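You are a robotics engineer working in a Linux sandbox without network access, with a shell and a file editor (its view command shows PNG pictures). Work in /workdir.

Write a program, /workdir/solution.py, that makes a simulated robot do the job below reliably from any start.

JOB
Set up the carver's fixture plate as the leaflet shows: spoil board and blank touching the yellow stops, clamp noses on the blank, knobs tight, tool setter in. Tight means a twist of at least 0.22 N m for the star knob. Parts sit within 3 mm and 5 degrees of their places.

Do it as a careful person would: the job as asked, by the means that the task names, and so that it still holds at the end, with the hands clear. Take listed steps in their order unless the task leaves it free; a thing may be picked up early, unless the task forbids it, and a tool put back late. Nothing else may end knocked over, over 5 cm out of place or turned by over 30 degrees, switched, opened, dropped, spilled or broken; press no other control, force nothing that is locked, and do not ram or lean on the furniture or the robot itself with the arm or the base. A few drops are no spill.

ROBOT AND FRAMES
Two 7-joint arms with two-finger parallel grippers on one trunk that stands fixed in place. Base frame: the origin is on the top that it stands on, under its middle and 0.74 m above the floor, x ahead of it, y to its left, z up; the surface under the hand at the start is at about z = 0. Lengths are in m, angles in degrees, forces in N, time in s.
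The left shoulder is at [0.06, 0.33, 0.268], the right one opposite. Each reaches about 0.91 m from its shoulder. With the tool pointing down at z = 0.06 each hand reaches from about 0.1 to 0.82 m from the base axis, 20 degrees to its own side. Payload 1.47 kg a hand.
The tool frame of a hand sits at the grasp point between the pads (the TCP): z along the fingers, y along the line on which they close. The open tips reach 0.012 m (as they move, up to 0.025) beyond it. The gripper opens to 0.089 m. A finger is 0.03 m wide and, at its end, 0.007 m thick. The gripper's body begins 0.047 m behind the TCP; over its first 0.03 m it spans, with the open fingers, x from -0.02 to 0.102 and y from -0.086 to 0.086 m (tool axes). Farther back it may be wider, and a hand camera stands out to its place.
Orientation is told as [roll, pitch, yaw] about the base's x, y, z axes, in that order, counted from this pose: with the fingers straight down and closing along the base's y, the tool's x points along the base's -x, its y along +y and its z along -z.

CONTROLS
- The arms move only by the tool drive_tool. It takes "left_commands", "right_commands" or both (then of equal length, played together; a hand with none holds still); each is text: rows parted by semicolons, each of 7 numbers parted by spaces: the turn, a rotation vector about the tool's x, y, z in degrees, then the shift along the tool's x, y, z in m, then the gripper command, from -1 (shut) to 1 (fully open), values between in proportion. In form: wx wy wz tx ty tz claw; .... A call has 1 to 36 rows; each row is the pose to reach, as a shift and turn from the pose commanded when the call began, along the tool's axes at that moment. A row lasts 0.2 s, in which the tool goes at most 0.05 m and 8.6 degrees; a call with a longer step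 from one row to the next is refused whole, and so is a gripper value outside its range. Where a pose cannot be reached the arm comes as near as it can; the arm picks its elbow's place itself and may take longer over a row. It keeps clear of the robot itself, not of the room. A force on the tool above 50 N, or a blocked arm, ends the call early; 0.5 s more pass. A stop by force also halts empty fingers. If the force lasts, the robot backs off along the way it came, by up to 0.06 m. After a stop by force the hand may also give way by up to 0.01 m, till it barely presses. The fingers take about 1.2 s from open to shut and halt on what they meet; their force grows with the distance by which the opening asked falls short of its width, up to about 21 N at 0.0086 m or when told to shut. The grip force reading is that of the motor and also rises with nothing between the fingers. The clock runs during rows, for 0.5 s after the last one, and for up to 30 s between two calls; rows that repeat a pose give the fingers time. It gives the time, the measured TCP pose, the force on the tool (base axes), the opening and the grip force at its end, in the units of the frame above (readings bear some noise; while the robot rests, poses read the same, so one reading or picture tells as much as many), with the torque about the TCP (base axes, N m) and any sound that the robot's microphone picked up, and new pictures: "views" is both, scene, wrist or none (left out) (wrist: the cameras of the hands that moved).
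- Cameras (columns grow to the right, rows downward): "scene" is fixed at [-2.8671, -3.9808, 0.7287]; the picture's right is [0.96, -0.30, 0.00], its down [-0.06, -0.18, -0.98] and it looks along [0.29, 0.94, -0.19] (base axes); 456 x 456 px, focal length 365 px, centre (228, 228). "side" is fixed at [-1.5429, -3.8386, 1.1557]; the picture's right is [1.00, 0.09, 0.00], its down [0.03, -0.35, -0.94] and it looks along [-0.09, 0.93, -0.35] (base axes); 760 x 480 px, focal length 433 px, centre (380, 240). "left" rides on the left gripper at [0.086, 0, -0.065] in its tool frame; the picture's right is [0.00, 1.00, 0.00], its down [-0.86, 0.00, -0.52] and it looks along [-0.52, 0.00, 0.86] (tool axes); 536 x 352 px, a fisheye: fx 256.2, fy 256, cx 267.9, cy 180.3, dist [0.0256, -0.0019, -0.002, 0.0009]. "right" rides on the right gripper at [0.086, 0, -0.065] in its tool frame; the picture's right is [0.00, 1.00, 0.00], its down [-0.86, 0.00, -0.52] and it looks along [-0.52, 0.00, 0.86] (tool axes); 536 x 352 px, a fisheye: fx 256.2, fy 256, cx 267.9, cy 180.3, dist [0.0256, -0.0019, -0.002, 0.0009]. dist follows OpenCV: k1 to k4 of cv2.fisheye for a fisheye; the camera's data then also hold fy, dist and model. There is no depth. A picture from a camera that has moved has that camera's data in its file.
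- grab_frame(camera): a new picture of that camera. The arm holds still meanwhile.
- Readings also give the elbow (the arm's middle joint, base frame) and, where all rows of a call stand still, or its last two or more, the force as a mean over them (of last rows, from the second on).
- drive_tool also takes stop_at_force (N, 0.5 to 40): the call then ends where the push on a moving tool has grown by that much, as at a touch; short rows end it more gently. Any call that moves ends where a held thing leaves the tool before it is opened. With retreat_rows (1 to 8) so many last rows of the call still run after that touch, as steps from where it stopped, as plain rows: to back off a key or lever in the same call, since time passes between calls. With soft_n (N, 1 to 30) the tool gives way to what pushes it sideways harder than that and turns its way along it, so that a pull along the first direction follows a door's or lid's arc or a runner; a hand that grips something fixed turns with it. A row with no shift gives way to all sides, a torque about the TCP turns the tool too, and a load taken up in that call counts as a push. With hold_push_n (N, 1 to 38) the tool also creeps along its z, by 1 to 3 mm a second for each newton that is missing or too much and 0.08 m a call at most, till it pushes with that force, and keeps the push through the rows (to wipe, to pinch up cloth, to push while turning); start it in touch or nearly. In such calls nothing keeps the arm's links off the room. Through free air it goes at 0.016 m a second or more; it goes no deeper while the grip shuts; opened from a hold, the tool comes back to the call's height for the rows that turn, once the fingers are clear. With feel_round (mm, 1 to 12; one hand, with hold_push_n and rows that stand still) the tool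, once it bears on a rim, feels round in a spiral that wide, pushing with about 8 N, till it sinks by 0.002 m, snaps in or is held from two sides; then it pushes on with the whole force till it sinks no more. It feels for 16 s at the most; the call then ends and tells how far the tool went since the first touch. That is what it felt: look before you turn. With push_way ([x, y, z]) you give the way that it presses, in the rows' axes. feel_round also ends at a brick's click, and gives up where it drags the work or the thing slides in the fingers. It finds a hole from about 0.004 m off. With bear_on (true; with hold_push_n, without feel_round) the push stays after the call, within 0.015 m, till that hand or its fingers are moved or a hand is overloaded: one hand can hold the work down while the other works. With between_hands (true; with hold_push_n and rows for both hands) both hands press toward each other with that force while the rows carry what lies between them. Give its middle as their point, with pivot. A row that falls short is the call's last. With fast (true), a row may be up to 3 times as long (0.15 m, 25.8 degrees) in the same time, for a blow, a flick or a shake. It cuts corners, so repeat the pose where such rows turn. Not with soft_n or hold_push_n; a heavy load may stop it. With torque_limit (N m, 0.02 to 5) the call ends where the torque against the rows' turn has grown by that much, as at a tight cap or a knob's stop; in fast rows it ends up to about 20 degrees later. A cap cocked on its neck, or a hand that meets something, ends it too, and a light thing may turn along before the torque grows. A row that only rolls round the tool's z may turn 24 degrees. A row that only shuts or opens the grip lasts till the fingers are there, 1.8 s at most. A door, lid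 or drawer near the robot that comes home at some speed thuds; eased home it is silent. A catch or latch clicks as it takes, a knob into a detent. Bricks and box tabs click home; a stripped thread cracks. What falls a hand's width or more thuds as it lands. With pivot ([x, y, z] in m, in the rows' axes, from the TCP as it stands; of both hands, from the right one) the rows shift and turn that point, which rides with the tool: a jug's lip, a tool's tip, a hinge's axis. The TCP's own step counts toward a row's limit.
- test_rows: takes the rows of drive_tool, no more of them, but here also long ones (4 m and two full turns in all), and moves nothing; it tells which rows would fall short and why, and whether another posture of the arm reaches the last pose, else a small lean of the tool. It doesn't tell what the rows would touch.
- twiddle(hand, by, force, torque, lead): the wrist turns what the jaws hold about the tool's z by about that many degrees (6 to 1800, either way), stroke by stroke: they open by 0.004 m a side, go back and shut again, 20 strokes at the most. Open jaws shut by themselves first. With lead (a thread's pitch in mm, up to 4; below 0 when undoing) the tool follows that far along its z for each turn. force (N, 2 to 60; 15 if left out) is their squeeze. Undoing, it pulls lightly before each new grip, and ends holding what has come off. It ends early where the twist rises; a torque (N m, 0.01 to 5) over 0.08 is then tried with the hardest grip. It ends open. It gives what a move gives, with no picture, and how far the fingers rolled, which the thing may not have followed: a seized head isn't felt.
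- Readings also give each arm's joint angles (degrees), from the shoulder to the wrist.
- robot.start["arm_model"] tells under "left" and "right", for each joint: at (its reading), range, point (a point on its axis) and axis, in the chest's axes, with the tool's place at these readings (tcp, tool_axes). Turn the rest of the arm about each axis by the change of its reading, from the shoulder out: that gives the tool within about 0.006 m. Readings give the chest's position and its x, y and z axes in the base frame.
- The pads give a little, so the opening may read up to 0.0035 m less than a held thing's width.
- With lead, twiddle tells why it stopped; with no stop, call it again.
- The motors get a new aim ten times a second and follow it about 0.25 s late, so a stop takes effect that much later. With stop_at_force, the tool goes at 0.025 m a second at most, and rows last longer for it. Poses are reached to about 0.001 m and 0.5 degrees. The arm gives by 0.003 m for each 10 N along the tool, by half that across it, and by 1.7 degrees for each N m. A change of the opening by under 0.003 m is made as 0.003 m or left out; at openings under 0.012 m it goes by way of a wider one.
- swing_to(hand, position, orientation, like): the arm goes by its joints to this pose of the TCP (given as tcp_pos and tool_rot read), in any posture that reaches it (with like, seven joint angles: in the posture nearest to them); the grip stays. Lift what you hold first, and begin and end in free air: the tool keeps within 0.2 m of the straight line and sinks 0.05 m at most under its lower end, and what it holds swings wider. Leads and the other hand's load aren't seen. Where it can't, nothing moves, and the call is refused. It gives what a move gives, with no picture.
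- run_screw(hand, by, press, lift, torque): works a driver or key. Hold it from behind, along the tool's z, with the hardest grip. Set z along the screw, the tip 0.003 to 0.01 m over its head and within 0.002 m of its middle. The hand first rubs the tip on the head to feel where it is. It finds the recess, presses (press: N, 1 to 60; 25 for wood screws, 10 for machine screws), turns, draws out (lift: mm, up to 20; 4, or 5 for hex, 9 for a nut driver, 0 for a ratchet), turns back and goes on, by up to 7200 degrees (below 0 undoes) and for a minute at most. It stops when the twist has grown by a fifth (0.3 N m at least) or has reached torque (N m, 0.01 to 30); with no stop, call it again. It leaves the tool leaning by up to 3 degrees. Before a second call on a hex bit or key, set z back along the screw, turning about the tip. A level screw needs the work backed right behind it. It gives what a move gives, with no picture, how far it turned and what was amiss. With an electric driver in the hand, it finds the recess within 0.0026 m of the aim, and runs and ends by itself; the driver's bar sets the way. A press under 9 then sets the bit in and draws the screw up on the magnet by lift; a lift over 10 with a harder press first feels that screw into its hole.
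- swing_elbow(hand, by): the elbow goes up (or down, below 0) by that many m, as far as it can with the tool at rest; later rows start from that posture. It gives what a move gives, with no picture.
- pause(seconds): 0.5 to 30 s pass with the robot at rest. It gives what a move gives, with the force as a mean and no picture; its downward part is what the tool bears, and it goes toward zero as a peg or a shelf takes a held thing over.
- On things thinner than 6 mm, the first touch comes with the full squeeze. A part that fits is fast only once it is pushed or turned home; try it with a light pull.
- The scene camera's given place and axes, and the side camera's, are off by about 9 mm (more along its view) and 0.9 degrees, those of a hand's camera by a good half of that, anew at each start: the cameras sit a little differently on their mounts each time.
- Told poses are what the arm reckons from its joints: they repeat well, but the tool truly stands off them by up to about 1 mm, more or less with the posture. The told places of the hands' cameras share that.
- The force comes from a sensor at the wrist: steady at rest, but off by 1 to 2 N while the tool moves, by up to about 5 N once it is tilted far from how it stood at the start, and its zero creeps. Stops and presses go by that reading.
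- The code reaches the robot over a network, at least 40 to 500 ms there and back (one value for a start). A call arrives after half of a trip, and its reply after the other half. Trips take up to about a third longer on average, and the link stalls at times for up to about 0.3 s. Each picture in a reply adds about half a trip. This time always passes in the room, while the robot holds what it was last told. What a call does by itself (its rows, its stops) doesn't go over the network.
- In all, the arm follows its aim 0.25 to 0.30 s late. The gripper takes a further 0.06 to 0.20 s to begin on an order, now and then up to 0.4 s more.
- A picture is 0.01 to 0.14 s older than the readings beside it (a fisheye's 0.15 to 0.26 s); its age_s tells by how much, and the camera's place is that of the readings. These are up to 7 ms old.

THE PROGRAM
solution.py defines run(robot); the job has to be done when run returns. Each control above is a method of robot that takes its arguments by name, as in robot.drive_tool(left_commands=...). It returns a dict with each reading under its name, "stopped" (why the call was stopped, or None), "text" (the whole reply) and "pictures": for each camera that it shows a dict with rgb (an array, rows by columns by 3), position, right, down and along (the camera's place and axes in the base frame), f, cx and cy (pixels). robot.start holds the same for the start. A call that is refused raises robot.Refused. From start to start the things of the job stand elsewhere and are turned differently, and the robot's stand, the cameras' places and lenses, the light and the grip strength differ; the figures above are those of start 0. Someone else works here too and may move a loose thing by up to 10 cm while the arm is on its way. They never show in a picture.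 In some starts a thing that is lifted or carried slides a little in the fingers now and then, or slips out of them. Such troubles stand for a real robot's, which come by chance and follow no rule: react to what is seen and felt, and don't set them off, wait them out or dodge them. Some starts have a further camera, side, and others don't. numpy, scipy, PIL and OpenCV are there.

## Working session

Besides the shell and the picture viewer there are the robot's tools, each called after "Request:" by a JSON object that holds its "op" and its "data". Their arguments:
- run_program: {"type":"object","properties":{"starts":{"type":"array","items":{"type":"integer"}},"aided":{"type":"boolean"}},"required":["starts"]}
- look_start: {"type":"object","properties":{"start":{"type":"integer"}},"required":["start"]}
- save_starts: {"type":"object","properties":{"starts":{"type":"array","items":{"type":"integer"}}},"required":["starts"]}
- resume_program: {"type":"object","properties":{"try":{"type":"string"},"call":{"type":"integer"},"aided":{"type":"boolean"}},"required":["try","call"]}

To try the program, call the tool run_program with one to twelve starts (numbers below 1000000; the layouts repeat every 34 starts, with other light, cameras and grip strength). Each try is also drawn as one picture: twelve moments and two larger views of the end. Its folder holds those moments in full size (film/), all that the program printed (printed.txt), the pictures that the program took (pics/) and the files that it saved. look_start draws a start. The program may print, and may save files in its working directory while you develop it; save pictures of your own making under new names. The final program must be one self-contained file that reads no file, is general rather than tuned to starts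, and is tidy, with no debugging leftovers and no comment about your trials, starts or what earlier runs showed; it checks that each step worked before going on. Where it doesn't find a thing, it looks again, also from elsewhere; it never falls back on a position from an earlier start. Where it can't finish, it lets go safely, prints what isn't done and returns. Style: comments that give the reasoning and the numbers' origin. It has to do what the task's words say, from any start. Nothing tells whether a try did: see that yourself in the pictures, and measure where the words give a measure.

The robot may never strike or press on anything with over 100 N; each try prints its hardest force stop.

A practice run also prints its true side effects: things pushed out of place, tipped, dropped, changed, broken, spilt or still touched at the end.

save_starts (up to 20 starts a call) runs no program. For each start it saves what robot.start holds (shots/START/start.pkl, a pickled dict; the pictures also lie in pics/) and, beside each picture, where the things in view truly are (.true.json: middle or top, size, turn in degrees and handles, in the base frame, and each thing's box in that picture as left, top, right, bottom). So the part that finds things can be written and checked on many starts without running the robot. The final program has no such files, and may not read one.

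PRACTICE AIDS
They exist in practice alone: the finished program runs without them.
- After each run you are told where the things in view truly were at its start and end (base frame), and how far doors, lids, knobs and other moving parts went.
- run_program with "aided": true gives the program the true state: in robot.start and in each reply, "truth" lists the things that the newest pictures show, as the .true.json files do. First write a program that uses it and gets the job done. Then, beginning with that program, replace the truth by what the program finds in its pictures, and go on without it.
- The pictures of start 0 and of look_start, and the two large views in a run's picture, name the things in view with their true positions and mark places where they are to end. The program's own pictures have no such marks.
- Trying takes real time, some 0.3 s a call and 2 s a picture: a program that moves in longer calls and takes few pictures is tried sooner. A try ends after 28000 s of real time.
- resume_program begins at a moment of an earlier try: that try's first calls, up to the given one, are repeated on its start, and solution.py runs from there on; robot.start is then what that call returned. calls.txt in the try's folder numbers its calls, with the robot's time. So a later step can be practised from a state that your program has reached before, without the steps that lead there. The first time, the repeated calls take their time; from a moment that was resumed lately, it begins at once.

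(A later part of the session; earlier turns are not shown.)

```bash
cd /workdir && cat src/f_job.py
```

```text
# ------------------------------------------------------------------------------- handling a part

# A push that counts as a touch: the force reading is off by up to 2 N while the tool moves.
TOUCH = 4.5
# At rest the reading is steady, and this push will do: both boards slide under 1.5 N.
SNUG = 2
# A push that counts as running into something on a way that should be free.
BUMP = 8
# Near a touch each row goes 1 mm: a stop acts 0.25 s late and the arm gives 0.3 mm for each N.
CREEP = 0.001
# How far a part may be off the planned grip, along and about the tool's axes: just gripped, it
# still stands at the height at which it was seen; once lifted it can slide any way along the pads.
GRIPPED = np.array([0.003, 0.0003, 0.0002, 0.005, 0.01, 0.005])
FIRM = np.array([0.0002, 0.0003, 0.0002, 0.005, 0.005, 0.005])
SLIDING = np.array([0.001, 0.0003, 0.004, 0.005, 0.1, 0.005])


class Handler:
    """Picks parts up, carries them and sets them down, with whichever arm the plan names.

    part is the one being worked on. Grasps are planned as if a knob were round; spun is the turn
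    about its axis from that to where its lobes really are.
    """

    def __init__(self, bench):
        self.bench = bench
        self.part = self.grasp = self.spun = None

    @property
    def arm(self):
        return self.bench.arm

    @property
    def holding(self):
        return self.part is not None and self.part.held is not None

    def descend(self, tool, above, slant=0):
        """Come down to a little above a tool pose, ready to stop at anything in the way."""
        arm, target = self.arm, shift(above * Z) @ tool
        bend = target @ shift(-slant * Z)
        over = shift(max(arm.T[2, 3] - bend[2, 3], 0) * Z) @ bend
        if not arm.can_drive([over, bend, tool, bend, over]):
            raise Trouble("the arm cannot come down there")
        arm.slant = slant
        rows = line(arm.T, over, 0.01) + line(over, bend, 0.005) + line(bend, target, 0.005) * bool(slant)
        if arm.drive(rows, stop_at_force=BUMP):
            raise Trouble("the hand met something on its way down")
        if norm((arm.T - target)[:3, 3]) > 0.003:
            raise Trouble("the arm fell short on its way down")

    def lower(self, tool, above, below):
        """Creep down through a tool pose until something is felt; tells how far above it that was."""
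        self.arm.move(shift(-below * Z) @ tool, CREEP, shift(above * Z) @ tool, stop_at_force=TOUCH)
        return self.arm.T[2, 3] - tool[2, 3]

    def hold(self, held):
        self.part.held, self.part.T = held, self.arm.T @ held
        self.grasp = self.grasp._replace(held=held)
        self.arm.load = apply(held, self.part.shape.corners)

    def in_hand(self, view, held, leeway, searches=(6, 4, 3, 3)):
        """The held part's pose in the tool frame as a view has it, and the misfit.

        Any change of colour counts as an edge: the hand's shadow and the glare alter the part's own.
        """
        T, misfit = fit(self.part.shape, view.tool @ held @ self.spun, [view], leeway, view.tool[:3, :3], searches, ANY)
        return inv(view.tool) @ T @ inv(self.spun), misfit

    def pick(self, part, way, grasp):
        arm, self.part, self.grasp, self.spun = self.arm, part, grasp, inv(way.tool @ grasp.held) @ part.T
        self.descend(way.tool, 0.008, way.slant)
        part.views = []
        arm.move(way.tool, 2 * CREEP, shift(0.008 * Z) @ way.tool, stop_at_force=BUMP)
        if arm.T[2, 3] > way.tool[2, 3] + 0.0025:
            raise Trouble("the fingers met something beside it")
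        # The pads centre the part between them; along them it stays where it was.
        expected = shift((inv(arm.T) @ way.tool)[:3, 3] * (1, 0, 1)) @ grasp.held
        arm.set_opening(0)
        # The pads give by up to 3.5 mm, and a knob is 3 mm wider over two opposite lobes.
        if not -0.0045 < arm.opening - grasp.width < 0.0035:
            raise Trouble("the fingers did not close on it")
        view = self.bench.showing(part, arm.T @ expected, arm.picture())
        # A pose well off the expected one has to suit the edges clearly better.
        fits = [self.in_hand(view, shift(x * X) @ expected, GRIPPED) for x in (0, -0.012, -0.006, 0.006, 0.012)]
        held, misfit = min(fits, key=lambda result: result[1] + CLEARLY * (norm((result[0] - expected)[:3, 3]) > 0.004))
        seen, coloured = view.agreement(part.shape, arm.T @ held)
        dev("grip", part.shape.name, arm.side, "tilt", round(angle(way.tool[:3, 2], -Z)), "open", arm.opening, "at", part.middle, "fit", (held - expected)[:3, 3] * 1000, misfit, seen, coloured, "q", np.degrees(arm.q).round().astype(int).tolist())
        dev("   way up", misfit, self.in_hand(view, expected @ CLAMP.reversed, GRIPPED)[1] - misfit, part.T[2, :3], TRUE(part)) if part.shape is CLAMP else None
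        # Rolled over onto its back a clamp looks much the same; only this picture is close enough to tell.
        if part.shape is CLAMP and self.in_hand(view, expected @ CLAMP.reversed, GRIPPED)[1] < misfit - CLEARLY / 3:
            part.T = part.T @ CLAMP.reversed
            raise Trouble("it lies the other way up")
        if seen < 0.2:
            held = expected
        elif coloured < 0.3 or (misfit > 0.7 and seen > 0.6) or norm((held - expected)[:3, 3]) > 0.005:
            raise Trouble("it does not sit in the fingers as planned")
        part.picked.append(part.T)
        # The sighting before the grip and the one in it are about equally good.
        self.hold(blend(expected, held, 0.5 * (misfit < 0.5)))
        if arm.move(shift(LIFT_OFF * Z) @ arm.T, 0.005, stop_at_force=2 * BUMP):
            self.let_go()
        if not self.holding or arm.rise():
            raise Trouble("it did not come up with the hand")

    def has_slid(self):
        """Take up a new pose in the fingers if it suits the newest picture clearly better."""
        if self.arm.opening < self.grasp.width - 0.006:
            raise Trouble("it has slipped out of the fingers")
        view = self.arm.view()
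        as_before = self.in_hand(view, self.part.held, FIRM, (3, 3))[1]
        starts = [shift([x, 0, z]) @ self.part.held for x, z in ((0, 0), (0, 0.003), (0, 0.006), (0, 0.01), (0.003, 0))]
        held, misfit = min((self.in_hand(view, start, SLIDING) for start in starts), key=lambda result: result[1])
        dev("in hand", (held - self.part.held)[:3, 3] * 1000, np.degrees(rotation_between(self.part.held, held))[1], as_before, misfit, "SLID" * int(misfit < as_before - 0.12))
        if misfit > as_before - CLEARLY:
            return False
        self.hold(held)
        return True

    def carry(self, goals, square=False):
        """Bring the held part over the handiest goal; returns that goal and the view from there."""
        for _ in range(3):
            way = plan_delivery(self.arm, self.part.shape, self.grasp, goals,
                                self.bench.relief(without=self.part), square)
            if way is None:
                raise Trouble("there is no room to set it down as it is held")
            goal = way.tool @ self.part.held
            self.bench.send(self.arm, way.posture)
            view = self.bench.look()
            if not self.has_slid():
                return goal, view
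        raise Trouble("it keeps sliding in the fingers")

    def let_go(self, slack=0.004):
        part = self.part
        part.T = self.arm.T @ part.held
        self.arm.set_opening(self.grasp.width + 2 * slack)
        part.held, self.arm.load, part.views = None, NO_LOAD, []

    def leave(self):
        if self.arm.rise():
            raise Trouble("the hand caught on something as it rose")

    def lay_by(self):
        """Set the held part down on a bare spot, as nearly upright as the grip allows.

        If it has turned in the fingers, it may have to come down askew or just as it hangs.
        """
        arm, part, bench = self.arm, self.part, self.bench
        self.leave()
        askew = [[turn(inv(part.held)[:3, 1], a) for a in (lean, -lean)] for lean in (5, 15, 30)]
        upright, *others = attitudes(part.shape, part.picked[-1])
        for turns in (upright, askew[0], *others, *askew[1:], [TOOL_DOWN @ part.held]):
            goals = lay_bys(bench, part, turns)
            if plan_delivery(arm, part.shape, self.grasp, goals, bench.relief(without=part)):
                break
        tool = self.carry(goals)[0] @ inv(part.held)
        self.descend(tool, 0.006)
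        self.lower(tool, 0.006, 0.006)
        self.let_go(0.006)
        self.leave()
        bench.digest(bench.look(), part)

    def slide(self, part, way, move, by_top):
        """Slide a part along with the shut fingertips, pressing on its top or pushing it from behind."""
        arm = way.arm
        self.bench.send(arm, way.posture, 0)
        self.descend(way.tool, 0.004 * by_top)
        part.views = []
        if not by_top:
            arm.move(shift(move) @ arm.T, 0.003, stop_at_force=BUMP)
            part.T = shift((arm.T - way.tool)[:3, 3] * (1, 1, 0) - RUN_UP * unit(move)) @ part.T
            # The tips may have got under its side.
            arm.move(shift(-0.01 * unit(move)) @ arm.T)
        elif self.lower(way.tool, 0.004, 0.004) > -0.0035:
            # The pressure needs a second to build up.
            arm.drive([arm.T] * 5 + line(arm.T, shift(move) @ arm.T, 0.004), hold_push_n=TOUCH)
            part.T = shift(move) @ part.T
        self.leave()

    def recover(self):
        """After a mishap: put down what is still held, get clear, and look at what lies below."""
        arm, part = self.arm, self.part
        if self.holding and arm.opening > self.grasp.width - 0.006:
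            return self.lay_by()
        if self.holding:
            self.bench.parts.remove(part)
            part.held, arm.load = None, NO_LOAD
        if arm.opening > arm.aim + 0.003:
            arm.set_opening(arm.opening + 0.008)
        self.leave()
        arm.set_opening(max(arm.aim, 0.04))
        self.bench.digest(self.bench.look(), part)


# --------------------------------------------------------------------------------------- the job

Step = collections.namedtuple("Step", "shape place")
# The leaflet's steps in their order, each part with its pose in the plate's frame.
STEPS = ([Step(STOP, shift([*xy, -SPIGOT])) for xy in STOP_HOLES]
         + [Step(SPOIL, turn(Z, 90)), Step(BLANK, shift(SPOIL.height * Z) @ turn(Z, 90))]
         + [Step(POST, shift([*xy, -SPIGOT])) for xy in POST_HOLES]
         + [Step(CLAMP, shift([*xy, STACK]) @ turn(Z, 180 * (xy[0] > 0)) @ shift(-CLAMP_HOLE)) for xy in STUDS]
         + [Step(KNOB, shift([*xy, STACK + CLAMP.height])) for xy in STUDS]
         + [Step(SETTER, shift([*POCKET, -POCKET_DEPTH]))])
# How far above its place a part first meets the rim of its hole or the tip of its stud.
ENTRY = {**SUNK, CLAMP: STUD_HEIGHT - STACK, KNOB: STUD_HEIGHT - STACK - CLAMP.height}
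# Offsets to try where a part does not go in: rings no further apart than the fits are loose.
SEARCH = [r * turn(Z, a)[:3, 0]
          for r, spacing in ((0, 360), (0.0012, 60), (0.0024, 36)) for a in range(0, 360, spacing)]
# The studs' pitch in mm, and a twist with a good margin over the 0.22 N m that counts as tight.
PITCH, TIGHT = 1.25, 0.3


class Job(Handler):
    def __init__(self, robot):
        super().__init__(Bench(robot))
        self.fitted = [None] * len(STEPS)

    def open_steps(self):
        return [n for n, part in enumerate(self.fitted) if part is None or part.place is None]

    def work(self):
        """Do the first open step until none is left; a step opens again if its part is disturbed."""
        self.bench.get_bearings()
        self.bench.survey()
        tries, upset = collections.Counter(), False
        while self.open_steps():
            n = self.open_steps()[0]
            tries[n] += 1
            if tries[n] > 20:
                raise Trouble(f"the {STEPS[n].shape.name} could not be put in its place")
            try:
                if upset:
                    self.recover()
                    upset = False
                self.attempt(n, tries[n] % 3 == 0)
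                for arm in self.bench.arms if n not in self.open_steps() else ():
                    arm.shunned.clear()
            except Trouble as trouble:
                print(f"{STEPS[n].shape.name}: {trouble}.")
                # Whatever the cause, another posture is worth trying next.
                self.arm.shunned.append(self.arm.tried)
                upset = True

    def attempt(self, n, afresh):
        """A board that lies nearly in its place is only pushed home, unless that has failed twice."""
        step = STEPS[n]
        for part in self.bench.loose(step.shape) if step.shape in BOARDS and not afresh else ():
            off = cdist(apply(part.T, step.shape.corners), apply(self.bench.plate @ step.place, step.shape.corners))
            if off.min(1).max() < 0.012:
                self.part = part
                return self.finish(n)
        return self.seat(n) if self.fetch(step) else self.lay_by()

    def goals(self, step):
        spin = ROUND if step.shape is KNOB else step.shape.spin
        # A board is set down 3 mm short of the stops and then pushed up to them.
        place = shift(-0.003 * (X + Y) * (step.shape in BOARDS)) @ step.place
        return [self.bench.plate @ place @ turn(Z, a) for a in range(0, 360, spin)]

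    def choose(self, step):
        """The next move as (part, way, grasp, whether it ends in the step's place).

        A part that cannot go there in one move is first stood on a bare spot; one that cannot
        be picked at all has its neighbours cleared away.
        """
        bench = self.bench
        footprint = apply(bench.plate @ step.place, step.shape.corners)
        parts = sorted(bench.loose(step.shape),
                       key=lambda part: (not bench.on_plate(part.middle), part is not self.part,
                                         part.lean > 30, part.misfit > 0.4))
        if not parts:
            raise Trouble("none is to be seen")
        intruders = [part for part in bench.movable()
                     if beyond(footprint, apply(part.T, part.shape.skin)).min() < 0.004]
        gaps = {part: beyond(np.vstack(part.bodies), apply(parts[0].T, step.shape.skin)).min()
                for part in bench.movable() if part not in parts}
        neighbours = sorted((part for part in gaps if gaps[part] < 0.06), key=gaps.get)
        for twist, in_the_way in ((PLAIN_TWIST, []), (np.inf, neighbours)):
            for part in parts:
                if not bench.lying_on(part) and not set(intruders) - {part}:
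                    plan = plan_move(bench, part, self.goals(step), twist, step.shape is KNOB, step.shape in BOARDS)
                    if plan:
                        return part, *plan, True
            for part in [*intruders, *bench.lying_on(parts[0]), *parts, *in_the_way]:
                for turns in attitudes(part.shape, part.T):
                    plan = (not bench.lying_on(part)
                            and plan_move(bench, part, lay_bys(bench, part, turns), twist, anyhow=True))
                    if plan:
                        return part, *plan, False
        self.part = parts[0]
        plan = self.part.certain and plan_slide(bench, self.part)
        if plan:
            dev("slide", self.part.middle, plan[1], plan[2], plan[0].arm.side, plan[0].tool[:3, 2], np.degrees(plan[0].posture).round().tolist())
            self.slide(self.part, *plan)
        bench.inspect(self.part)
        raise Trouble("it had to be slid into the open" if plan else "no hand can get at it")

    def fetch(self, step):
        """Pick up the part that has to move next; tells whether it can go straight to its place."""
        bench = self.bench
        if not bench.loose(step.shape):
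            bench.survey([step.shape], [] if self.part is None else [self.part.middle])
        looked_at, inspected = None, []
        for _ in range(8):
            self.part, way, grasp, direct = self.choose(step)
            # Someone may move things while the arm is on its way, so the last look is from close by.
            to_go = way.tool @ shift(-way.slant * Z) - self.arm.T
            ready = looked_at is self.part and way.arm is self.arm and norm(to_go[:2, 3]) < 0.03
            bench.send(way.arm, way.posture, way.opening)
            if ready:
                self.pick(self.part, way, grasp)
                return direct
            bench.digest(bench.look(), self.part)
            if self.part in bench.parts and not self.part.certain and self.part not in inspected:
                bench.inspect(self.part)
                inspected.append(self.part)
            if self.part not in bench.parts:
                raise Trouble("it is no longer where it was")
            looked_at = self.part
        raise Trouble("it does not stay in one place")

    def seat(self, n):
        bench, part, step = self.bench, self.part, STEPS[n]
        goal, view = self.carry(self.goals(step), part.shape is KNOB)
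        plate = plate_seen_from(view, bench.plate, goal[:3, 3])
        dev("plate", (plate - bench.plate)[:3, 3] * 1000)
        tool = plate @ inv(bench.plate) @ goal @ inv(part.held)
        if part.shape in BOARDS:
            self.lay_board(tool)
        elif part.shape is KNOB:
            self.screw_down(tool)
        else:
            self.insert(tool, ENTRY[part.shape])
        self.leave()
        self.finish(n)

    def finish(self, n):
        part, place = self.part, STEPS[n].place
        if part.shape in BOARDS:
            self.push_home(part, place)
        self.fitted[n], part.place, part.T = part, place, self.bench.plate @ place
        self.check(part)

    def insert(self, tool, entry):
        """Feel a pin or the setter into its hole, or a clamp over its stud."""
        self.descend(tool, entry + 0.004)
        for offset in SEARCH:
            aim = shift(offset) @ tool
            height = self.lower(aim, entry + 0.002, 0.003)
            dev("insert", offset * 1000, (self.arm.T - tool)[:3, 3] * 1000, self.arm.force)
            if height < entry / 2:
                return self.let_go()
            self.arm.move(shift((entry + 0.003) * Z) @ aim)
        raise Trouble("it does not go in")

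    def lay_board(self, tool):
        self.descend(tool, 0.005)
        height = self.lower(tool, 0.005, 0.004)
        dev("board", (self.arm.T - tool)[:3, 3] * 1000)
        if height > 0.003:
            raise Trouble("it does not come down flat")
        self.let_go()

    def push_home(self, board, place):
        """Push lengthwise, then across with the fingers apart to square the board, until a look shows it home.

        Only the very last push is firm: a board that slides along a stop under load may jump off it.
        """
        for allowed in (PLAY, 1.5 * PLAY, 2 * PLAY):
            self.push_boards(Y, 0)
            self.push_boards(X, 0.03, firmly=board.shape is BLANK)
            board.T = self.bench.plate @ place
            gap, lean = self.bench.against_stops(board, self.fitted[:len(STOP_HOLES)])
            dev("against", gap * 1000, lean)
            if lean > 3.5:
                raise Trouble("it leans a stop over")
            if gap < allowed:
                return
        raise Trouble("it does not stay against the stops")

    def push_boards(self, direction, opening, firmly=False):
        """Push the boards up to the stops with the fingers' edges; firmly: until the stops push back.

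        The stops sit loose in their holes, and a blank that stands 1 mm proud of the spoil board
        leans them over by 6 degrees. So the edges span both boards, with the tips a little ahead.
        """
        bench = self.bench
        home = apply(STEPS[3].place, SPOIL.corners) @ direction
        now = [apply(inv(bench.plate) @ part.T, part.shape.corners) @ direction for part in bench.parts
               if part.shape in BOARDS and bench.on_plate(part.middle)]
        gap = home.min() - np.min([home, *now]) + 0.006
        edge = (bench.plate @ shift((home.min() + PLAY / 2 - gap) * direction + 0.006 * Z)
                @ turn(np.cross(direction, Z), 3))
        spot = tip_reach(opening) * Z - FINGER_WIDTH / 2 * direction
        tools = [edge @ tool_pose(spot, angle(X, direction) + flip) for flip in (0, 180)]
        options = itertools.chain(*ways(bench.arms, tools, [opening] * 2, bench.relief(), [0]))
        way = min(options, key=lambda way: way.cost + (way.arm is not self.arm), default=None)
        if way is None:
            raise Trouble("there is no room to push it up to the stops")
        arm, along = way.arm, bench.plate[:3, :3] @ direction
        bench.send(arm, way.posture, way.opening)
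        self.descend(way.tool, 0)
        idle = arm.feel(0 * along)

        def short():
            return gap + (way.tool - arm.T)[:3, 3] @ along

        arm.move(shift(short() * along) @ arm.T, CREEP, stop_at_force=TOUCH)
        # A stop by force comes late, at some 10 N, so the rest is felt in small steps.
        met = False
        for _ in range(15):
            if not met and (firmly or short() > PLAY / 2):
                met = (idle - arm.feel(0.3 * CREEP * along)) @ along > SNUG
        home = short() < 2 * PLAY and (met or not firmly)
        dev("push", direction, short() * 1000, gap * 1000, met)
        arm.move(shift(-0.006 * along) @ arm.T)
        self.leave()
        if not home:
            raise Trouble("it does not meet the stops")

    def screw_down(self, tool):
        arm, entry = self.arm, ENTRY[KNOB]
        self.descend(tool, entry + 0.004)
        height = self.lower(tool, entry + 0.004, 0.003 - entry)
        dev("knob on stud", (arm.T - tool)[:3, 3] * 1000, arm.force)
        if abs(height - entry) > 0.0025:
            raise Trouble("it does not meet the stud's tip")
        rolled, travel = 0, 360e3 * entry / PITCH
        while rolled < 1.5 * travel:
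            stopped = arm.call("twiddle", hand=arm.side, by=900, lead=PITCH, torque=TIGHT)
            rolled += arm.reply["fingers rolled"]
            dev("twiddle", (arm.T - tool)[:3, 3] * 1000, rolled, stopped, np.degrees(arm.q).round().astype(int).tolist())
            # One rise of the twist may be a jolt; it counts when a fresh grip meets it again at once.
            if stopped and arm.reply["fingers rolled"] < 15:
                break
        self.let_go()
        if "torque asked" not in (stopped or ""):
            raise Trouble("it does not get tight")
        if rolled < 0.85 * travel:
            raise Trouble("it got tight before it was down on the clamp")

    def check(self, newest):
        """Look over the fitted parts; one that two views show astray counts as loose again.

        The newest needs more views that show it right than astray; for the others one will do.
        """
        bench = self.bench
        if self.arm.aim < 0.04:
            self.arm.set_opening(0.04)
        views = [bench.look()]
        # A knob that has got tight on its stud can be nowhere else.
        for part in [part for part in self.fitted
                     if part is not None and part.place is not None and part.shape is not KNOB]:
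            verdicts = collections.Counter()
            for looks in range(5):
                if looks:
                    views.append(bench.look_at(part.middle, 0.2, unlike=views[-2:]))
                astray, T = bench.astray(part, views[-1])
                verdicts[astray] += 1
                if verdicts[True] == 2:
                    print(f"The {part.shape.name} is not in its place.")
                    part.place, part.T = None, T
                    break
                cleared = verdicts[False] > verdicts[True] if part is newest else verdicts[False] or not verdicts[True]
                if cleared:
                    break
        bench.digest(views[-1])

    def stand_down(self):
        """Put down what is still held, take both hands clear, and tell what is left undone."""
        for action in [self.recover] * 2 * bool(self.open_steps()) + [arm.retire for arm in self.bench.arms]:
            try:
                action()
            except Trouble as trouble:
                print(f"While standing down: {trouble}.")
        undone = [STEPS[n].shape.name for n in self.open_steps()]
        print("Not done: " + ", ".join(undone) + "." if undone else "The fixture is set up.")


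def run(robot):
    job = Job(robot)
    try:
        job.work()
    except Trouble as trouble:
        print(f"Giving up: {trouble}.")
    job.stand_down()
```

```bash
cd /workdir && cat src/e_plans.py; cat t77.py; cat dry.py; cat build.sh
```

```text
# -------------------------------------------------------------------------------- planning grasps

# The tool's tilt about its closing axis. Past these limits the camera (below zero) or the
# gripper's back comes within 15 mm of the bench; they differ by 90, enough to stand a pin up.
TILTS = (-60, -45, -30, -15, 15, 30, 45, 60)
LEAST_TILT, MOST_TILT = -33, 63
PAD = np.array(list(itertools.product(np.linspace(-PAD_HALF_WIDTH, PAD_HALF_WIDTH, 33), [0],
                                      np.linspace(-0.036, 0, 37))))
# A part that is stood up stays so after a fall this short; one that is laid down may fall twice as far.
MOST_FALL = 0.011
# (tilt, roll) of a hand that pushes; rolled by 40 degrees, its body clears the bench only at the middle tilts.
LEANS = [(tilt, roll) for tilt in (0, *TILTS) for roll in (0, -20, 20, -40, 40)
         if abs(tilt - 15) <= (45 if abs(roll) < 40 else 30)]
# Under the mast's bracket or a shoulder, the hand comes in along its fingers for a last stretch this long.
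SLANT = 0.06
# A push begins this far behind the part, whose place is known to about 2 mm.
RUN_UP = 0.004

Grasp = collections.namedtuple("Grasp", "tool held width")
Way = collections.namedtuple("Way", "cost arm tool opening posture slant")


def workable(tool):
    """Whether the fingers close about level and the hand leans no more than it may."""
    tilt = np.degrees(np.arctan2(tool[2, 0], -tool[2, 2]))
    return abs(tool[2, 1]) < 0.43 and LEAST_TILT < tilt < MOST_TILT


def grasps(shape, T, tilts, cramped=False):
    """The ways to pinch a part in a pose, tilted from whichever of its own axes points down the most.

    cramped: also far from its middle or by its ends, and with the pads' leading edge only just past the point held.
    """
    pinches = [pinch for pinch in shape.pinches if cramped or (abs(pinch[2][0]) < 0.026 and pinch[1] < 0.06)]
    if shape.spin < 180 and abs(T[2, 2]) < 0.99:
        T = T @ turn(Z, np.degrees(np.arctan2(T[2, 1], T[2, 0])))
    spins = range(0, 180, shape.spin) if abs(T[2, 2]) > 0.85 else [0]
    for spin, (axis, width, point, depth), sign, tilt in itertools.product(spins, pinches, (1, -1), tilts):
        frame = T @ turn(Z, spin)
        down = min((side * other for other in (X, Y, Z) if other @ axis == 0 for side in (1, -1)),
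                   key=lambda direction: frame[2, :3] @ direction)
        across = np.cross(sign * axis, down)
        hand = pose(np.c_[across, sign * axis, down]) @ turn(Y, tilt)
        if not workable(frame @ hand):
            continue
        # The pads' lowest corner stays 1.5 mm above the floor; the point to hold lies midway across them.
        pad = apply(hand, PAD + tip_reach(width) * Z)
        lowest, room = (pad @ down).max(), apply(frame, point)[2] - shape.lowest(T) - 0.0015
        # Along a lying round part or on its ends, the pads have enough of it when they only just reach the point.
        pasts = [max(0.006, 0.35 * width)] + [0.002 * axis[2]] * bool(shape.spin < 180 and not down[2])
        leads = [(side * across, past) for side in (1, -1) if side * tilt >= 0 for past in pasts]
        for lead, past in leads if cramped else [(0 * across, 0)]:
            leading = pad[pad @ lead > (pad @ lead).max() - 0.0002]
            level = lowest - np.clip(max(depth, lowest - (leading @ down).max()), 0.0005, max(room, 0.0005))
            section = pad[abs(pad @ down - level) < 0.001]
            spot = section.mean(0)
            spot += lead * max(((section - spot) @ lead).max() - past, 0)
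            hand[:3, 3] = point - spot - (level - spot @ down) * down
            inside, body = apply(inv(hand), shape.skin)[:, None], hand_boxes(width)[8:]
            if not ((inside > body[:, 0] - 0.005) & (inside < body[:, 1] + 0.005)).all(2).any():
                yield Grasp(frame @ hand, inv(hand), width)


def ways(arms, tools, widths, relief, slacks, load=NO_LOAD, slant=0):
    """For each tool pose, the ways in which arms can come down on it with the fingers apart.

    The cost rises as the room beside the fingers, or the slack between them and the part, shrinks.
    """
    roomy = collections.defaultdict(dict)
    for n, (tool, width) in enumerate(zip(tools, widths)):
        options = []
        for slack in slacks:
            opening = min(round(width + 2 * slack, 4), FULL_OPENING)
            margin = min(relief.margin(apply(tool @ shift(-back * Z), hand_skin(width, opening)))
                         for back in np.arange(0, slant + 0.001, 0.015))
            if margin:
                options.append((0.0015 / margin + 0.002 / max(slack, 0.001) + 0.012 * angle(tool[:3, 2], -Z), opening))
        if options:
            roomy[min(options)[1]][n] = min(options)[0]
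    found = [[] for _ in tools]
    for arm, (opening, costs) in itertools.product(arms, roomy.items()):
        for n, posture, more in zip(costs, *arm.reach([tools[n] for n in costs], opening, load, slant)):
            if np.isfinite(more):
                found[n].append(Way(costs[n] + more, arm, tools[n], opening, posture, slant))
    return found


def releases(grasp, goals):
    """(tool pose, fall) for each goal in which a grasped part can be let go.

    Where a tilted pad's corner reaches lower than the part, the part is let fall that little way.
    """
    tools = np.reshape(goals, (-1, 4, 4)) @ inv(grasp.held)
    falls = np.maximum(0.0015 - carry(tools, hand_corners(grasp.width)[:64])[..., 2].min(1), 0)
    return [(shift(fall * Z) @ tool, fall) for goal, tool, fall in zip(goals, tools, falls)
            if workable(tool) and fall < MOST_FALL * (2 - abs(goal[2, 2]))]


def plan_delivery(arm, shape, grasp, goals, relief, square=False):
    """The best way to set a grasped part down in one of the goal poses, or None.

    square: the tool's axis has to be the part's, as for turning a knob.
    """
    if square and (angle(grasp.held[:3, 2], -Z) > 4 or norm(grasp.held[:2, 3]) > 0.0025):
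        return None
    options = releases(grasp, goals)
    found = ways([arm], [tool for tool, _ in options], [grasp.width] * len(options), relief, [0.004],
                 apply(grasp.held, shape.corners))
    found = [way._replace(cost=way.cost + 100 * fall) for (_, fall), some in zip(options, found) for way in some]
    return min(found, key=lambda way: way.cost, default=None)


def plan_move(bench, part, goals, twist, square=False, anyhow=False):
    """The cheapest (way to pick, grasp) from which the part can go to one of the goals, or None.

    A plumb hand is preferred to a tilted one; anyhow: failing both, a cramped grasp will do, even one aslant.
    twist: the most by which the upper arm may be twisted.
    """
    relief = bench.relief(without=part)
    deliveries = {}
    last_resorts = [((0, *TILTS), True, 0), (TILTS, True, SLANT)]
    for tilts, cramped, slant in [((0,), False, 0), (TILTS, False, 0)] + last_resorts * anyhow:
        options = list(grasps(part.shape, part.T, tilts, cramped))
        found = ways(bench.arms, [grasp.tool for grasp in options], [grasp.width for grasp in options],
                     relief, (0.008, 0.005, 0.003), slant=slant)
        picks = [(way.cost + 0.25 * (way.arm is not bench.arm) + 5 * abs(inv(grasp.held)[0, 3]), way, grasp)
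                 for grasp, some in zip(options, found) for way in some if abs(way.posture[2]) < twist]
        best = (np.inf, None)
        for cost, way, grasp in sorted(picks, key=lambda pick: pick[0]):
            if cost + 0.8 > best[0]:
                break
            # Grasps that differ only by the part's symmetry are delivered alike.
            key = (way.arm, *grasp.held[:3, 2 * (part.shape.spin < 180):].round(4).flat)
            if key not in deliveries:
                deliveries[key] = plan_delivery(way.arm, part.shape, grasp, goals, relief, square)
            if deliveries[key] is not None and cost + deliveries[key].cost < best[0]:
                best = (cost + deliveries[key].cost, (way, grasp))
        if best[1]:
            return best[1]
    return None


def attitudes(shape, T):
    """The ways to set a part down that bring it nearer to upright, best first, and then the way it lies."""
    halfway = [ON_END] if shape is CLAMP else [ON_END, inv(ON_END)]
    return [[UPRIGHT]] + [halfway] * bool(T[2, 2] < 0.5) + [[pose(T[:3, :3])]] * bool(T[2, 2] < 0.9)


def bare(bench, relief, points, level=0):
    """How far points lie from everything that stands higher than a level, and from the bench's borders."""
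    low = (relief.height <= 2000 * level).astype(np.uint8)
    things = cv2.distanceTransform(low, cv2.DIST_L2, 5)[relief.cells(points)] / 1000
    return np.min([things, bench.room.gap(points), ball_gap(points, bench.uprights), points[..., 0] - 0.03], 0)


def lay_bys(bench, part, turns):
    """Poses for a part on bare spots of the bench; unless upright, it is so turned that a hand can tip it further."""
    shape, relief = part.shape, bench.relief(without=part)
    spots = np.array(list(itertools.product(np.arange(0.14, 0.62, 0.02),
                                            bench.plate[1, 3] + np.arange(-0.5, 0.51, 0.02), [0.03])))
    # The hand needs 0.05 m more room beside tall things than the part does.
    tall = np.minimum(bench.room.gap(spots), ball_gap(spots, bench.uprights))
    room = np.min([bare(bench, relief, spots), tall - 0.05, np.full(len(spots), shape.radius + 0.07)], 0)
    handy = np.max([ramp(abs(norm(spots[:, :2] - arm.chain.shoulder[:2], axis=1) - 0.42), 0.2, 0.1)
                    for arm in bench.arms], 0)
    # Not where it lies or has lain, since something made those places awkward.
    away = cdist(spots, [apply(T, shape.middle) for T in (part.T, *part.picked)]).min(1)
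    scores = np.where((room > 0.04) & (handy > 0) & (away > 0.05), room + 0.05 * handy - 0.04 * away, 0)
    poses = []
    for _ in range(6):
        spot = spots[scores.argmax()]
        scores[norm(spots - spot, axis=1) < 0.12] = 0
        poses += [shape.resting(turn(Z, yaw) @ turned, spot, 0) for turned in turns for yaw in range(0, 360, 30)]
    poses = list(itertools.compress(poses, bare(bench, relief, carry(np.array(poses), shape.skin)).min(1) > 0.018))
    onward = []
    for n, T in ((n, T) for n, T in enumerate(poses) if T[2, 2] < 0.3):
        nearer = [shape.resting(turned, (0, 0), 0) for turned in attitudes(shape, T)[int(T[2, 2] < -0.3)]]
        onward += [(n, grasp) for grasp in grasps(shape, T, (-30, 60), shape is CLAMP) if releases(grasp, nearer)]
    found = ways(bench.arms, [grasp.tool for _, grasp in onward], [grasp.width for _, grasp in onward], relief, [0.008])
    plain = {n for (n, _), some in zip(onward, found) for way in some if abs(way.posture[2]) < PLAIN_TWIST}
    return [poses[n] for n in sorted(plain)] or poses


def swept(T, move):
    return np.array([shift(share * move) @ T for share in np.linspace(0, 1, 7)])


def escapes(bench, part, others):
    """For each heading that has one, a short move that slides a part to where there is room to pinch it."""
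    body = apply(part.T, part.shape.skin)
    lengthwise = unit(max(part.T[:3, 2] * (1, 1, 0), part.T[:3, 0] * (0.9, 0.9, 0), key=norm))
    for heading in range(0, 360, 15):
        for move in np.outer((0.03, 0.06, 0.09, 0.12, 0.015), apply(turn(Z, heading), lengthwise)):
            # It may graze what it lies beside, but must come no closer to anything.
            gaps = bare(bench, others, carry(swept(np.eye(4), move), body), body[:, 2].min() + 0.002).min(1)
            if gaps[1:].min() < min(gaps[0], 0.005) or gaps[-1] < 0.002:
                continue
            then = list(grasps(part.shape, shift(move) @ part.T, (0, *TILTS)))
            if any(ways(bench.arms, [grasp.tool for grasp in then], [grasp.width for grasp in then], others, [0.008])):
                yield move
                break


def drags(part, ahead):
    """(tool pose, cost) for the shut fingertips to bear on a part's top.

    A standing pin would topple, the setter has its button on top, and a part on its side may roll away sideways.
    """
    if part.shape in (*PINS, SETTER) and part.lean < 45:
        return []
    body = apply(part.T, part.shape.skin)
    top = body[body[:, 2] > body[:, 2].max() - 0.001].mean(0)
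    cost = 3 * (part.lean > 45) * norm(np.cross(ahead, part.T[:3, 2]))
    return [(tool_pose(top + tip_reach(0) * Z, yaw), cost) for yaw in range(0, 360, 15)]


def pushes(part, ahead):
    """(tool pose, cost) for the shut fingertips to stand just behind a part, 2 mm over the floor.

    A part slips past a narrow edge or one that meets it off the middle; on its side it rolls its own way.
    """
    axes = np.array([ahead, np.cross(Z, ahead), Z])
    low, high = np.sort(apply(part.T, part.shape.skin) @ axes.T, 0)[[0, -1]]
    askew = 3 * (part.lean > 45) * abs(np.sin(np.radians(2 * angle(ahead, part.T[:3, 2]))))
    for yaw, (tilt, roll) in itertools.product(range(0, 360, 30), LEANS):
        tool = pose(axes.T) @ tool_pose((0, 0, 0), yaw, tilt) @ turn(X, roll)
        hand = apply(tool, hand_skin(0)) @ axes.T
        over = hand[:, 2] - hand[:, 2].min() + 0.002
        front, tip = hand[over < high[2] - low[2] + 0.002, 0].max(), hand[over < 0.006]
        # Fingers that hang further over the part than this would wedge it down.
        if front - tip[:, 0].max() < 0.4 * (high[2] - low[2]):
            edge = tip[tip[:, 0] > tip[:, 0].max() - 0.002, 1]
            for share in (0.5, 0.3, 0.7, 0.1, 0.9):
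                spot = (low[0] - RUN_UP - front, low[1] + share * (high - low)[1] - edge.mean(),
                        low[2] + 0.002 - hand[:, 2].min())
                yield shift(spot @ axes) @ tool, askew + 15 * (share - 0.5) ** 2 + ramp(np.ptp(edge), 0.012, 0)


def hand_fits(bench, tools):
    """A quick first sieve: whether the shut hand alone stays clear of the tall things."""
    shell = carry(tools, hand_shell(0))
    gaps = [bench.room.gap(shell) - CLOSE_AIR, ball_gap(shell, bench.uprights) - CLOSE_AIR]
    return np.min(gaps + [arm.chain.guard_gap(shell) - GUARD_AIR for arm in bench.arms], (0, 2)) > 0


def plan_slide(bench, part):
    """For a part with no room for the fingers beside it: (way, move, by its top?) to slide it into the open.

    It is dragged by its top if the hand can stand plumb over it, or else pushed from behind.
    """
    others = bench.relief(without=part)
    moves = list(escapes(bench, part, others))
    for contacts, run_up in ((drags, 0), (pushes, RUN_UP)):
        options = [(cost + 15 * norm(move), tool, move + run_up * unit(move))
                   for move in moves for tool, cost in contacts(part, unit(move))]
        options.sort(key=lambda option: option[0])
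        for first in range(0, len(options), 500):
            batch = options[first:first + 500]
            batch = list(itertools.compress(batch, hand_fits(bench, np.array([tool for _, tool, _ in batch]))))
            found = ways(bench.arms, [tool for _, tool, _ in batch], [0] * len(batch), others, [0])
            starts = [(cost + way.cost, way, move) for (cost, _, move), some in zip(batch, found) for way in some]
            for _, way, move in sorted(starts, key=lambda start: start[0]):
                path = swept(way.tool, move)
                if hand_fits(bench, path).all() and all(ways([way.arm], path, [0] * len(path), others, [0])):
                    return way, move, contacts is drags
    return None
# planner on parts shoved 5-9 cm from their start places (pins topple); only places near tall things are planned
from t63 import *
import copy as _c
CACHE={}
def make(seed):
    rng=np.random.default_rng(seed);s=int(rng.integers(34))
    shape=[STOP,STOP,STOP,POST,POST,POST,CLAMP,CLAMP,CLAMP,KNOB,KNOB,KNOB,SETTER,SPOIL,BLANK][rng.integers(15)]
    if s not in CACHE:CACHE[s]=true_bench(s)
    b=_c.copy(CACHE[s]);b.parts=[_c.copy(p) for p in b.parts]
    for p in b.parts:p.picked=[]
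    j=Job.__new__(Job);j.bench=b;b.inspect=lambda p:None;j.slide=fake_slide
    if not b.loose(shape):return None
    p=b.loose(shape)[rng.integers(len(b.loose(shape)))]
    n=[i for i,st in enumerate(STEPS) if st.shape is shape][-1]
    for sh,place in STEPS[:n]:
        c=[q for q in b.loose(sh) if q is not p]
        if c:c[0].place=place;c[0].T=b.plate@place
    R=b.relief(p)
    for _ in range(30):
        a=rng.uniform(0,360);xy=p.middle+apply(turn(Z,a),X*rng.uniform(.05,.09))
        rest=turn(Z,rng.uniform(0,360))@ON_END if shape in PINS else turn(Z,rng.normal(0,15))@pose(p.T[:3,:3])
        T=shape.resting(rest,xy,0);pts=apply(T,shape.skin)
        if R.height[R.cells(pts)].max()==0 and b.room.gap(pts).min()>0 and ball_gap(pts,b.uprights).min()>0 and pts[:,0].min()>-.03:break
    else:return None
    p.T=T;j.part=p
    return s,b,j,STEPS[n],p
if __name__=='__main__':
  for seed in (range(int(sys.argv[1]),int(sys.argv[2])) if len(sys.argv)==3 else map(int,sys.argv[1:])):
    m=make(seed)
    if m is None:continue
    s,b,j,step,p=m
    tall=min(b.room.gap(p.middle[None])[0],ball_gap(p.middle[None],b.uprights)[0])
    d=f'{seed} s{s} {p.shape.name} l{p.lean:.0f} {p.middle.round(3)} ax{np.degrees(np.arctan2(*p.T[1::-1,2*(p.lean>45)])):.0f} tall {tall:.3f} wall {min(b.room.front-p.middle[0],b.room.left-p.middle[1]):.3f}'
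    if tall>.1 and p.shape not in BOARDS:print('far',d);continue
    out=[];t0=time.time()
    ok=solve(b,j,step,out)
    print('ok ' if ok else 'BAD',d,' '.join(out),f'{time.time()-t0:.0f}s',flush=True)
# kinematic dry run of the whole job (no vision): python3 dry.py a b [shoves]
import lib
from lib import *
import copy as _c
lib.dev=lambda *a:None
Part.certain=True
def _swing(s,q):s.trail.append(s.q);s.q=q.copy();s.T=s.chain.forward(q[None])[0][0];N['swing']+=1
def _drive(s,poses,**k):s.q=s.foreseen(poses)[-1];s.T=poses[-1]
def _open(s,o):s.aim=float(np.clip(o,0,FULL_OPENING));s.opening=s.aim
Arm.swing,Arm.drive,Arm.set_opening=_swing,_drive,_open
Arm.can_drive=lambda s,poses:s.clearance(s.foreseen(poses),s.opening,s.load,s.other.q,aloft=False).min()>AIR-SETTLING
Bench.look=lambda s:None
Bench.digest=Bench.inspect=Bench.survey=Bench.get_bearings=lambda s,*a:None
lib.plate_seen_from=lambda v,plate,p:plate
def _pick(s,part,way,grasp):
    s.part,s.grasp=part,grasp;s.descend(way.tool,0);s.arm.aim=0;s.arm.opening=grasp.width
    part.picked.append(part.T);s.hold(grasp.held);s.arm.rise();N['pick']+=1
    if abs(way.posture[2])>PLAIN_TWIST:N['twisted']+=1
    if grasp.width>.06:N['wide']+=1
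Handler.pick=_pick;Handler.has_slid=lambda s:False
Handler.lower=lambda s,tool,a,b:(s.arm.move(tool),0)[1]
_let=Handler.let_go
def _let_go(s,*a):
    _let(s,*a);p=s.part;p.T=shift(-p.shape.lowest(p.T)*Z)@p.T
Handler.let_go=_let_go
Job.screw_down=lambda s,tool:s.insert(tool,.007)
Job.check=lambda s,p:None
Arm.feel=lambda s,step:np.array([-5.,-5,0])*bool(norm(step))
Bench.against_stops=lambda s,*a:(0,0)
N=collections.Counter();CACHE={}
def shove(b,rng):
    p=b.movable()[rng.integers(len(b.movable()))];R=b.relief(p);shape=p.shape
    for _ in range(30):
        xy=p.middle+apply(turn(Z,rng.uniform(0,360)),X*rng.uniform(.05,.09))
        rest=turn(Z,rng.uniform(0,360))@ON_END if shape in PINS else turn(Z,rng.normal(0,15))@pose(p.T[:3,:3])
        T=shape.resting(rest,xy,0);pts=apply(T,shape.skin)
        if R.height[R.cells(pts)].max()==0 and b.room.gap(pts).min()>0 and ball_gap(pts,b.uprights).min()>0 and pts[:,0].min()>-.03:p.T=T;return
def make(seed,shoves):
    rng=np.random.default_rng(seed);s=seed%34
    b=true_bench(s)
    for p in b.movable():p.T=shift(p.middle+[*rng.normal(0,.001,2),0])@turn(Z,rng.normal(0,1))@shift(-p.middle)@p.T
    for _ in range(shoves):shove(b,rng)
    for a in b.arms:a.swing(REST)
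    j=Job.__new__(Job);j.bench=b;j.part=j.grasp=None;j.fitted=[None]*len(STEPS)
    return s,b,j
if __name__=='__main__':
  for seed in range(int(sys.argv[1]),int(sys.argv[2])):
    s,b,j=make(seed,int(sys.argv[3]) if len(sys.argv)>3 else 0);N.clear();out=[];t0=time.time()
    lib.print=lambda m:out.append(m+(f'@{j.part.middle[:2].round(2)}' if j.part is not None else ''))
    lib.STEPS[:]=ALL=getattr(lib,'ALL',None) or list(STEPS);lib.ALL=ALL
    for sh in SHAPES:
        for _ in range(b.missing(sh)*(sh is not BLOCK)):
            n=[i for i,st in enumerate(STEPS) if st.shape is sh and j.fitted[i] is None][-1]
            p=Part.__new__(Part);p.shape=sh;p.held=None;p.place=STEPS[n].place;p.T=b.plate@p.place;p.picked=[];j.fitted[n]=p
    try:j.work();ok='ok '
    except Trouble as e:ok='BAD'
    print(ok,seed,'s%d'%s,dict(N),'%.0fs'%(time.time()-t0),dict(collections.Counter(out)) or '',flush=True)
#!/bin/bash
# ./build.sh [final | experiment.py]
cd /workdir
join() { for f in "$@"; do cat $f; echo; echo; done | sed -e :a -e '/^\n*$/{$d;N;ba' -e '}'; }
if [ "$1" = final ]; then join src/[a-z]_*.py | grep -v "^ *dev(" > solution.py; else join src/[a-z]_*.py $1 src/dev.py > solution.py; fi
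python3 -m py_compile solution.py && wc -l solution.py
```

```bash
cd /workdir && export OMP_NUM_THREADS=1 && ./build.sh && cat lib.py | head -40 && cat t63.py | head -70
```

```text
2507 solution.py
import glob,pickle,time,sys,os
SRC=os.environ.get('SRC','/workdir/src')
exec(compile('\n'.join(open(f).read() for f in sorted(glob.glob(SRC+'/[a-z]_*.py'))),'/tmp/all.py','exec'))
open('/tmp/all.py','w').write('\n'.join(open(f).read() for f in sorted(glob.glob(SRC+'/[a-z]_*.py'))))
np.set_printoptions(precision=4,suppress=True,linewidth=170)
def load(run):
    log=pickle.load(open(glob.glob(f'/workdir/runs/{run}/log.pkl')[0],'rb'))
    for _,_,r in log:
        if isinstance(r,dict):
            for p in r['pictures'].values(): p['rgb']=cv2.imdecode(np.frombuffer(p['rgb'],np.uint8),1)
    return log
class Fake:
    """kinematic stand-in: moves as told, no pictures"""
    class Refused(Exception):pass
    def __init__(s,start): s.start=start
NAMES={'yellow stop':STOP,'red heel post':POST,'blue strap clamp':CLAMP,'spoil board':SPOIL,'thick carving blank':BLANK,'green tool setter':SETTER,'star knob':KNOB,'drilled post block':BLOCK}
def bench_of(log):
    """Bench calibrated from a log's first pictures; returns it and the index after calibration"""
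    b=Bench(Fake(log[0][2]));b.overviews=[a.view() for a in b.arms];b.plate=find_plate(b.overviews)
    pics=[(i,next(iter(r['pictures']))) for i,(n,kw,r) in enumerate(log) if i and isinstance(r,dict) and r['pictures']]
    while b.plate is None:
        b.overviews.append(view_at(b,log,pics.pop(0)[0]));b.plate=find_plate(b.overviews[-1:])
    b.measure_room();b.rms=[]
    for k in range(2):
        vs=[view_at(b,log,pics.pop(0)[0]) for _ in range(4)];a=b.arm
        a.mount,a.plate,e=calibrate(vs,b.plate);b.set_plate(a.plate);b.rms.append(e)
        for v in b.overviews+vs:
            if v.side==a.side:v.set_mount(a.mount)
        b.overviews+=vs
    b.measure_room()
    return b,[i for i,_ in pics]
def view_at(b,log,i):
    r=log[i][2];a=[a for a in b.arms if a.side in r['pictures']][0]
    for x in b.arms:x.read(r)
    b.arm=a;a.picture=a.view
    if a.plate is not None:b.set_plate(a.plate)
    return b.look()
def truth_of(log,upto=None):
    T={}
    for _,_,r in log[:upto]:
from lib import *
Part.certain=True
import lib;lib.dev=lambda *a:None
LAST=[0]
def fake_slide(p,w,m,top):
    p.T=shift(m-RUN_UP*unit(m)*(not top))@p.T;LAST[0]=f"{'DRAG' if top else 'PUSH'}{w.arm.side[0]}{angle(w.tool[:3,2],-Z):.0f}d{norm(m)*1000:.0f}h{angle(m,p.T[:3,2]):.0f}c{w.cost:.1f}"
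def setup(s,shape,k=0):
    b=true_bench(s);j=Job.__new__(Job);j.bench=b;j.part=None;b.inspect=lambda p:None;j.slide=fake_slide
    n=[i for i,st in enumerate(STEPS) if st.shape is shape][k]
    for sh,place in STEPS[:n]:
        if b.loose(sh):p=b.loose(sh)[0];p.place=place;p.T=b.plate@place
    return b,j,STEPS[n]
def solve(b,j,step,out):
    for k in range(8):
        try:p,way,g,direct=j.choose(step)
        except Trouble as e:
            p=j.part
            if 'slid into' in str(e):out.append(LAST[0]);continue
            out.append(f'!!{p.middle.round(3)}l{p.lean:.0f}');return False
        b.arm=way.arm;tilt=angle(way.tool[:3,2],-Z);j.part=p
        out.append(f"{p.shape.name.split()[-1][:3]}{way.arm.side[0].upper()}{'' if tilt<2 else round(tilt)}{'' if direct else '>'}{'' if way.cost<2 else f'({way.cost:.1f})'}")
        if direct:return True
        R=b.relief(p);w=next(w for t in attitudes(p.shape,p.T) if (w:=plan_delivery(way.arm,p.shape,g,lay_bys(b,p,t),R)))
        p.picked.append(p.T);p.T=w.tool@g.held;f=p.shape.lowest(p.T);p.T=shift(-f*Z)@p.T;out[-1]+=f'f{f*1000:.0f}'*int(f>.001)+(f'{p.middle[:2].round(2)}l{p.lean:.0f},{p.T[2,:3].round(1)}' if os.environ.get('V') else '')
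    return False
if __name__=='__main__':
  rests={STOP:[ON_END,ON_END,UPSIDE_DOWN],POST:[ON_END,ON_END,UPSIDE_DOWN],CLAMP:[UPSIDE_DOWN,UPSIDE_DOWN,ON_SIDE],KNOB:[UPSIDE_DOWN,turn(X,52),ON_SIDE,ON_END],SETTER:[ON_END,UPSIDE_DOWN]}
  for seed in (range(int(sys.argv[1]),int(sys.argv[2])) if len(sys.argv)==3 else map(int,sys.argv[1:])):
    rng=np.random.default_rng(seed);s=int(rng.integers(34));shape=list(rests)[seed%5]
    b,j,step=setup(s,shape,shape.count-1)
    if not b.loose(shape):continue
    p=b.loose(shape)[0];home=p.middle;R=b.relief(p)
    for q in b.loose(shape)[1:]:b.parts.remove(q)
    rest=rests[shape][rng.integers(len(rests[shape]))]
    for _ in range(200):
        xy=(home+(b.plate[:3,3]-home)*rng.uniform(0,1)**3)[:2]+rng.normal(0,.04,2)
        T=shape.resting(turn(Z,rng.uniform(0,360))@rest,xy,0);pts=apply(T,shape.skin)
        h=R.height[R.cells(pts)]/2000
        if np.ptp(h)<.001 and b.room.gap(pts).min()>0 and ball_gap(pts,b.uprights).min()>0 and pts[:,0].min()>-.03:break
    p.T=shift(h.max()*Z)@T;j.part=p
    out=[];t0=time.time();d=f'{seed} s{s} {shape.name} l{p.lean:.0f} {p.middle.round(3)}'
    ok=solve(b,j,step,out)
    print('ok ' if ok else 'BAD',d,' '.join(out),f'{time.time()-t0:.0f}s',flush=True)
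```

```bash
cd /workdir && export OMP_NUM_THREADS=1 && (timeout 550 python3 t77.py 245 689 1068 1310 1435 2281 251 506 1091 1393 2363 > /tmp/t77a.txt 2>&1 &) ; timeout 550 python3 dry.py 0 17 2>&1 | tail -20; cat /tmp/t77a.txt
```

```text
ok  0 s0 {'swing': 60, 'pick': 19} 35s 
ok  1 s1 {'swing': 48, 'pick': 18} 26s 
ok  2 s2 {'swing': 49, 'pick': 18, 'twisted': 1} 30s 
ok  3 s3 {'swing': 47, 'pick': 16} 9s 
ok  4 s4 {'swing': 48, 'pick': 16} 10s 
ok  5 s5 {'swing': 39, 'pick': 15} 10s 
ok  6 s6 {'swing': 40, 'pick': 15} 9s 
ok  7 s7 {'swing': 45, 'pick': 15} 12s 
ok  8 s8 {'swing': 61, 'pick': 18} 17s 
ok  9 s9 {'swing': 59, 'pick': 17} 15s 
ok  10 s10 {'swing': 49, 'pick': 18, 'wide': 1} 24s 
ok  11 s11 {'swing': 43, 'pick': 16} 13s 
ok  12 s12 {'swing': 55, 'pick': 19} 25s 
ok  13 s13 {'swing': 45, 'pick': 16, 'wide': 1} 12s 
ok  14 s14 {'swing': 55, 'pick': 16} 9s 
ok  15 s15 {'swing': 46, 'pick': 15} 10s 
ok  16 s16 {'swing': 49, 'pick': 16} 11s 
ok  245 s33 strap clamp l0 [ 0.086 -0.017  0.005] ax-146 tall 0.034 wall 0.657 claR30> claR 3s
ok  689 s10 yellow stop l90 [0.095 0.027 0.008] ax178 tall 0.045 wall 0.473 stoL30> stoR30> stoR 9s
ok  1068 s2 tool setter l0 [0.082 0.016 0.016] ax-148 tall 0.029 wall 0.660 setL30> setL 6s
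ok  1310 s16 yellow stop l90 [0.106 0.018 0.008] ax151 tall 0.053 wall 0.482 stoR15> stoR30> stoR 9s
ok  1435 s3 strap clamp l0 [ 0.053 -0.076  0.005] ax-6 tall 0.039 wall 0.676 claL30> claL 5s
ok  2281 s10 red heel post l90 [0.083 0.009 0.011] ax74 tall 0.029 wall 0.491 posL30> posR30> posR 8s
ok  251 s3 strap clamp l0 [ 0.059 -0.08   0.005] ax30 tall 0.046 wall 0.679 claL60>(2.2) claL 3s
ok  506 s20 red heel post l90 [0.094 0.223 0.011] ax19 tall 0.045 wall 0.277 posL30> posR30> posR 8s
ok  1091 s20 yellow stop l90 [0.081 0.024 0.008] ax118 tall 0.031 wall 0.476 stoR30> stoR30> stoR 7s
ok  1393 s2 tool setter l0 [0.073 0.019 0.016] ax-152 tall 0.021 wall 0.669 setL30> setL 6s
ok  2363 s10 yellow stop l90 [0.1   0.031 0.008] ax-118 tall 0.051 wall 0.469 stoL30> stoL30> stoL 7s
```

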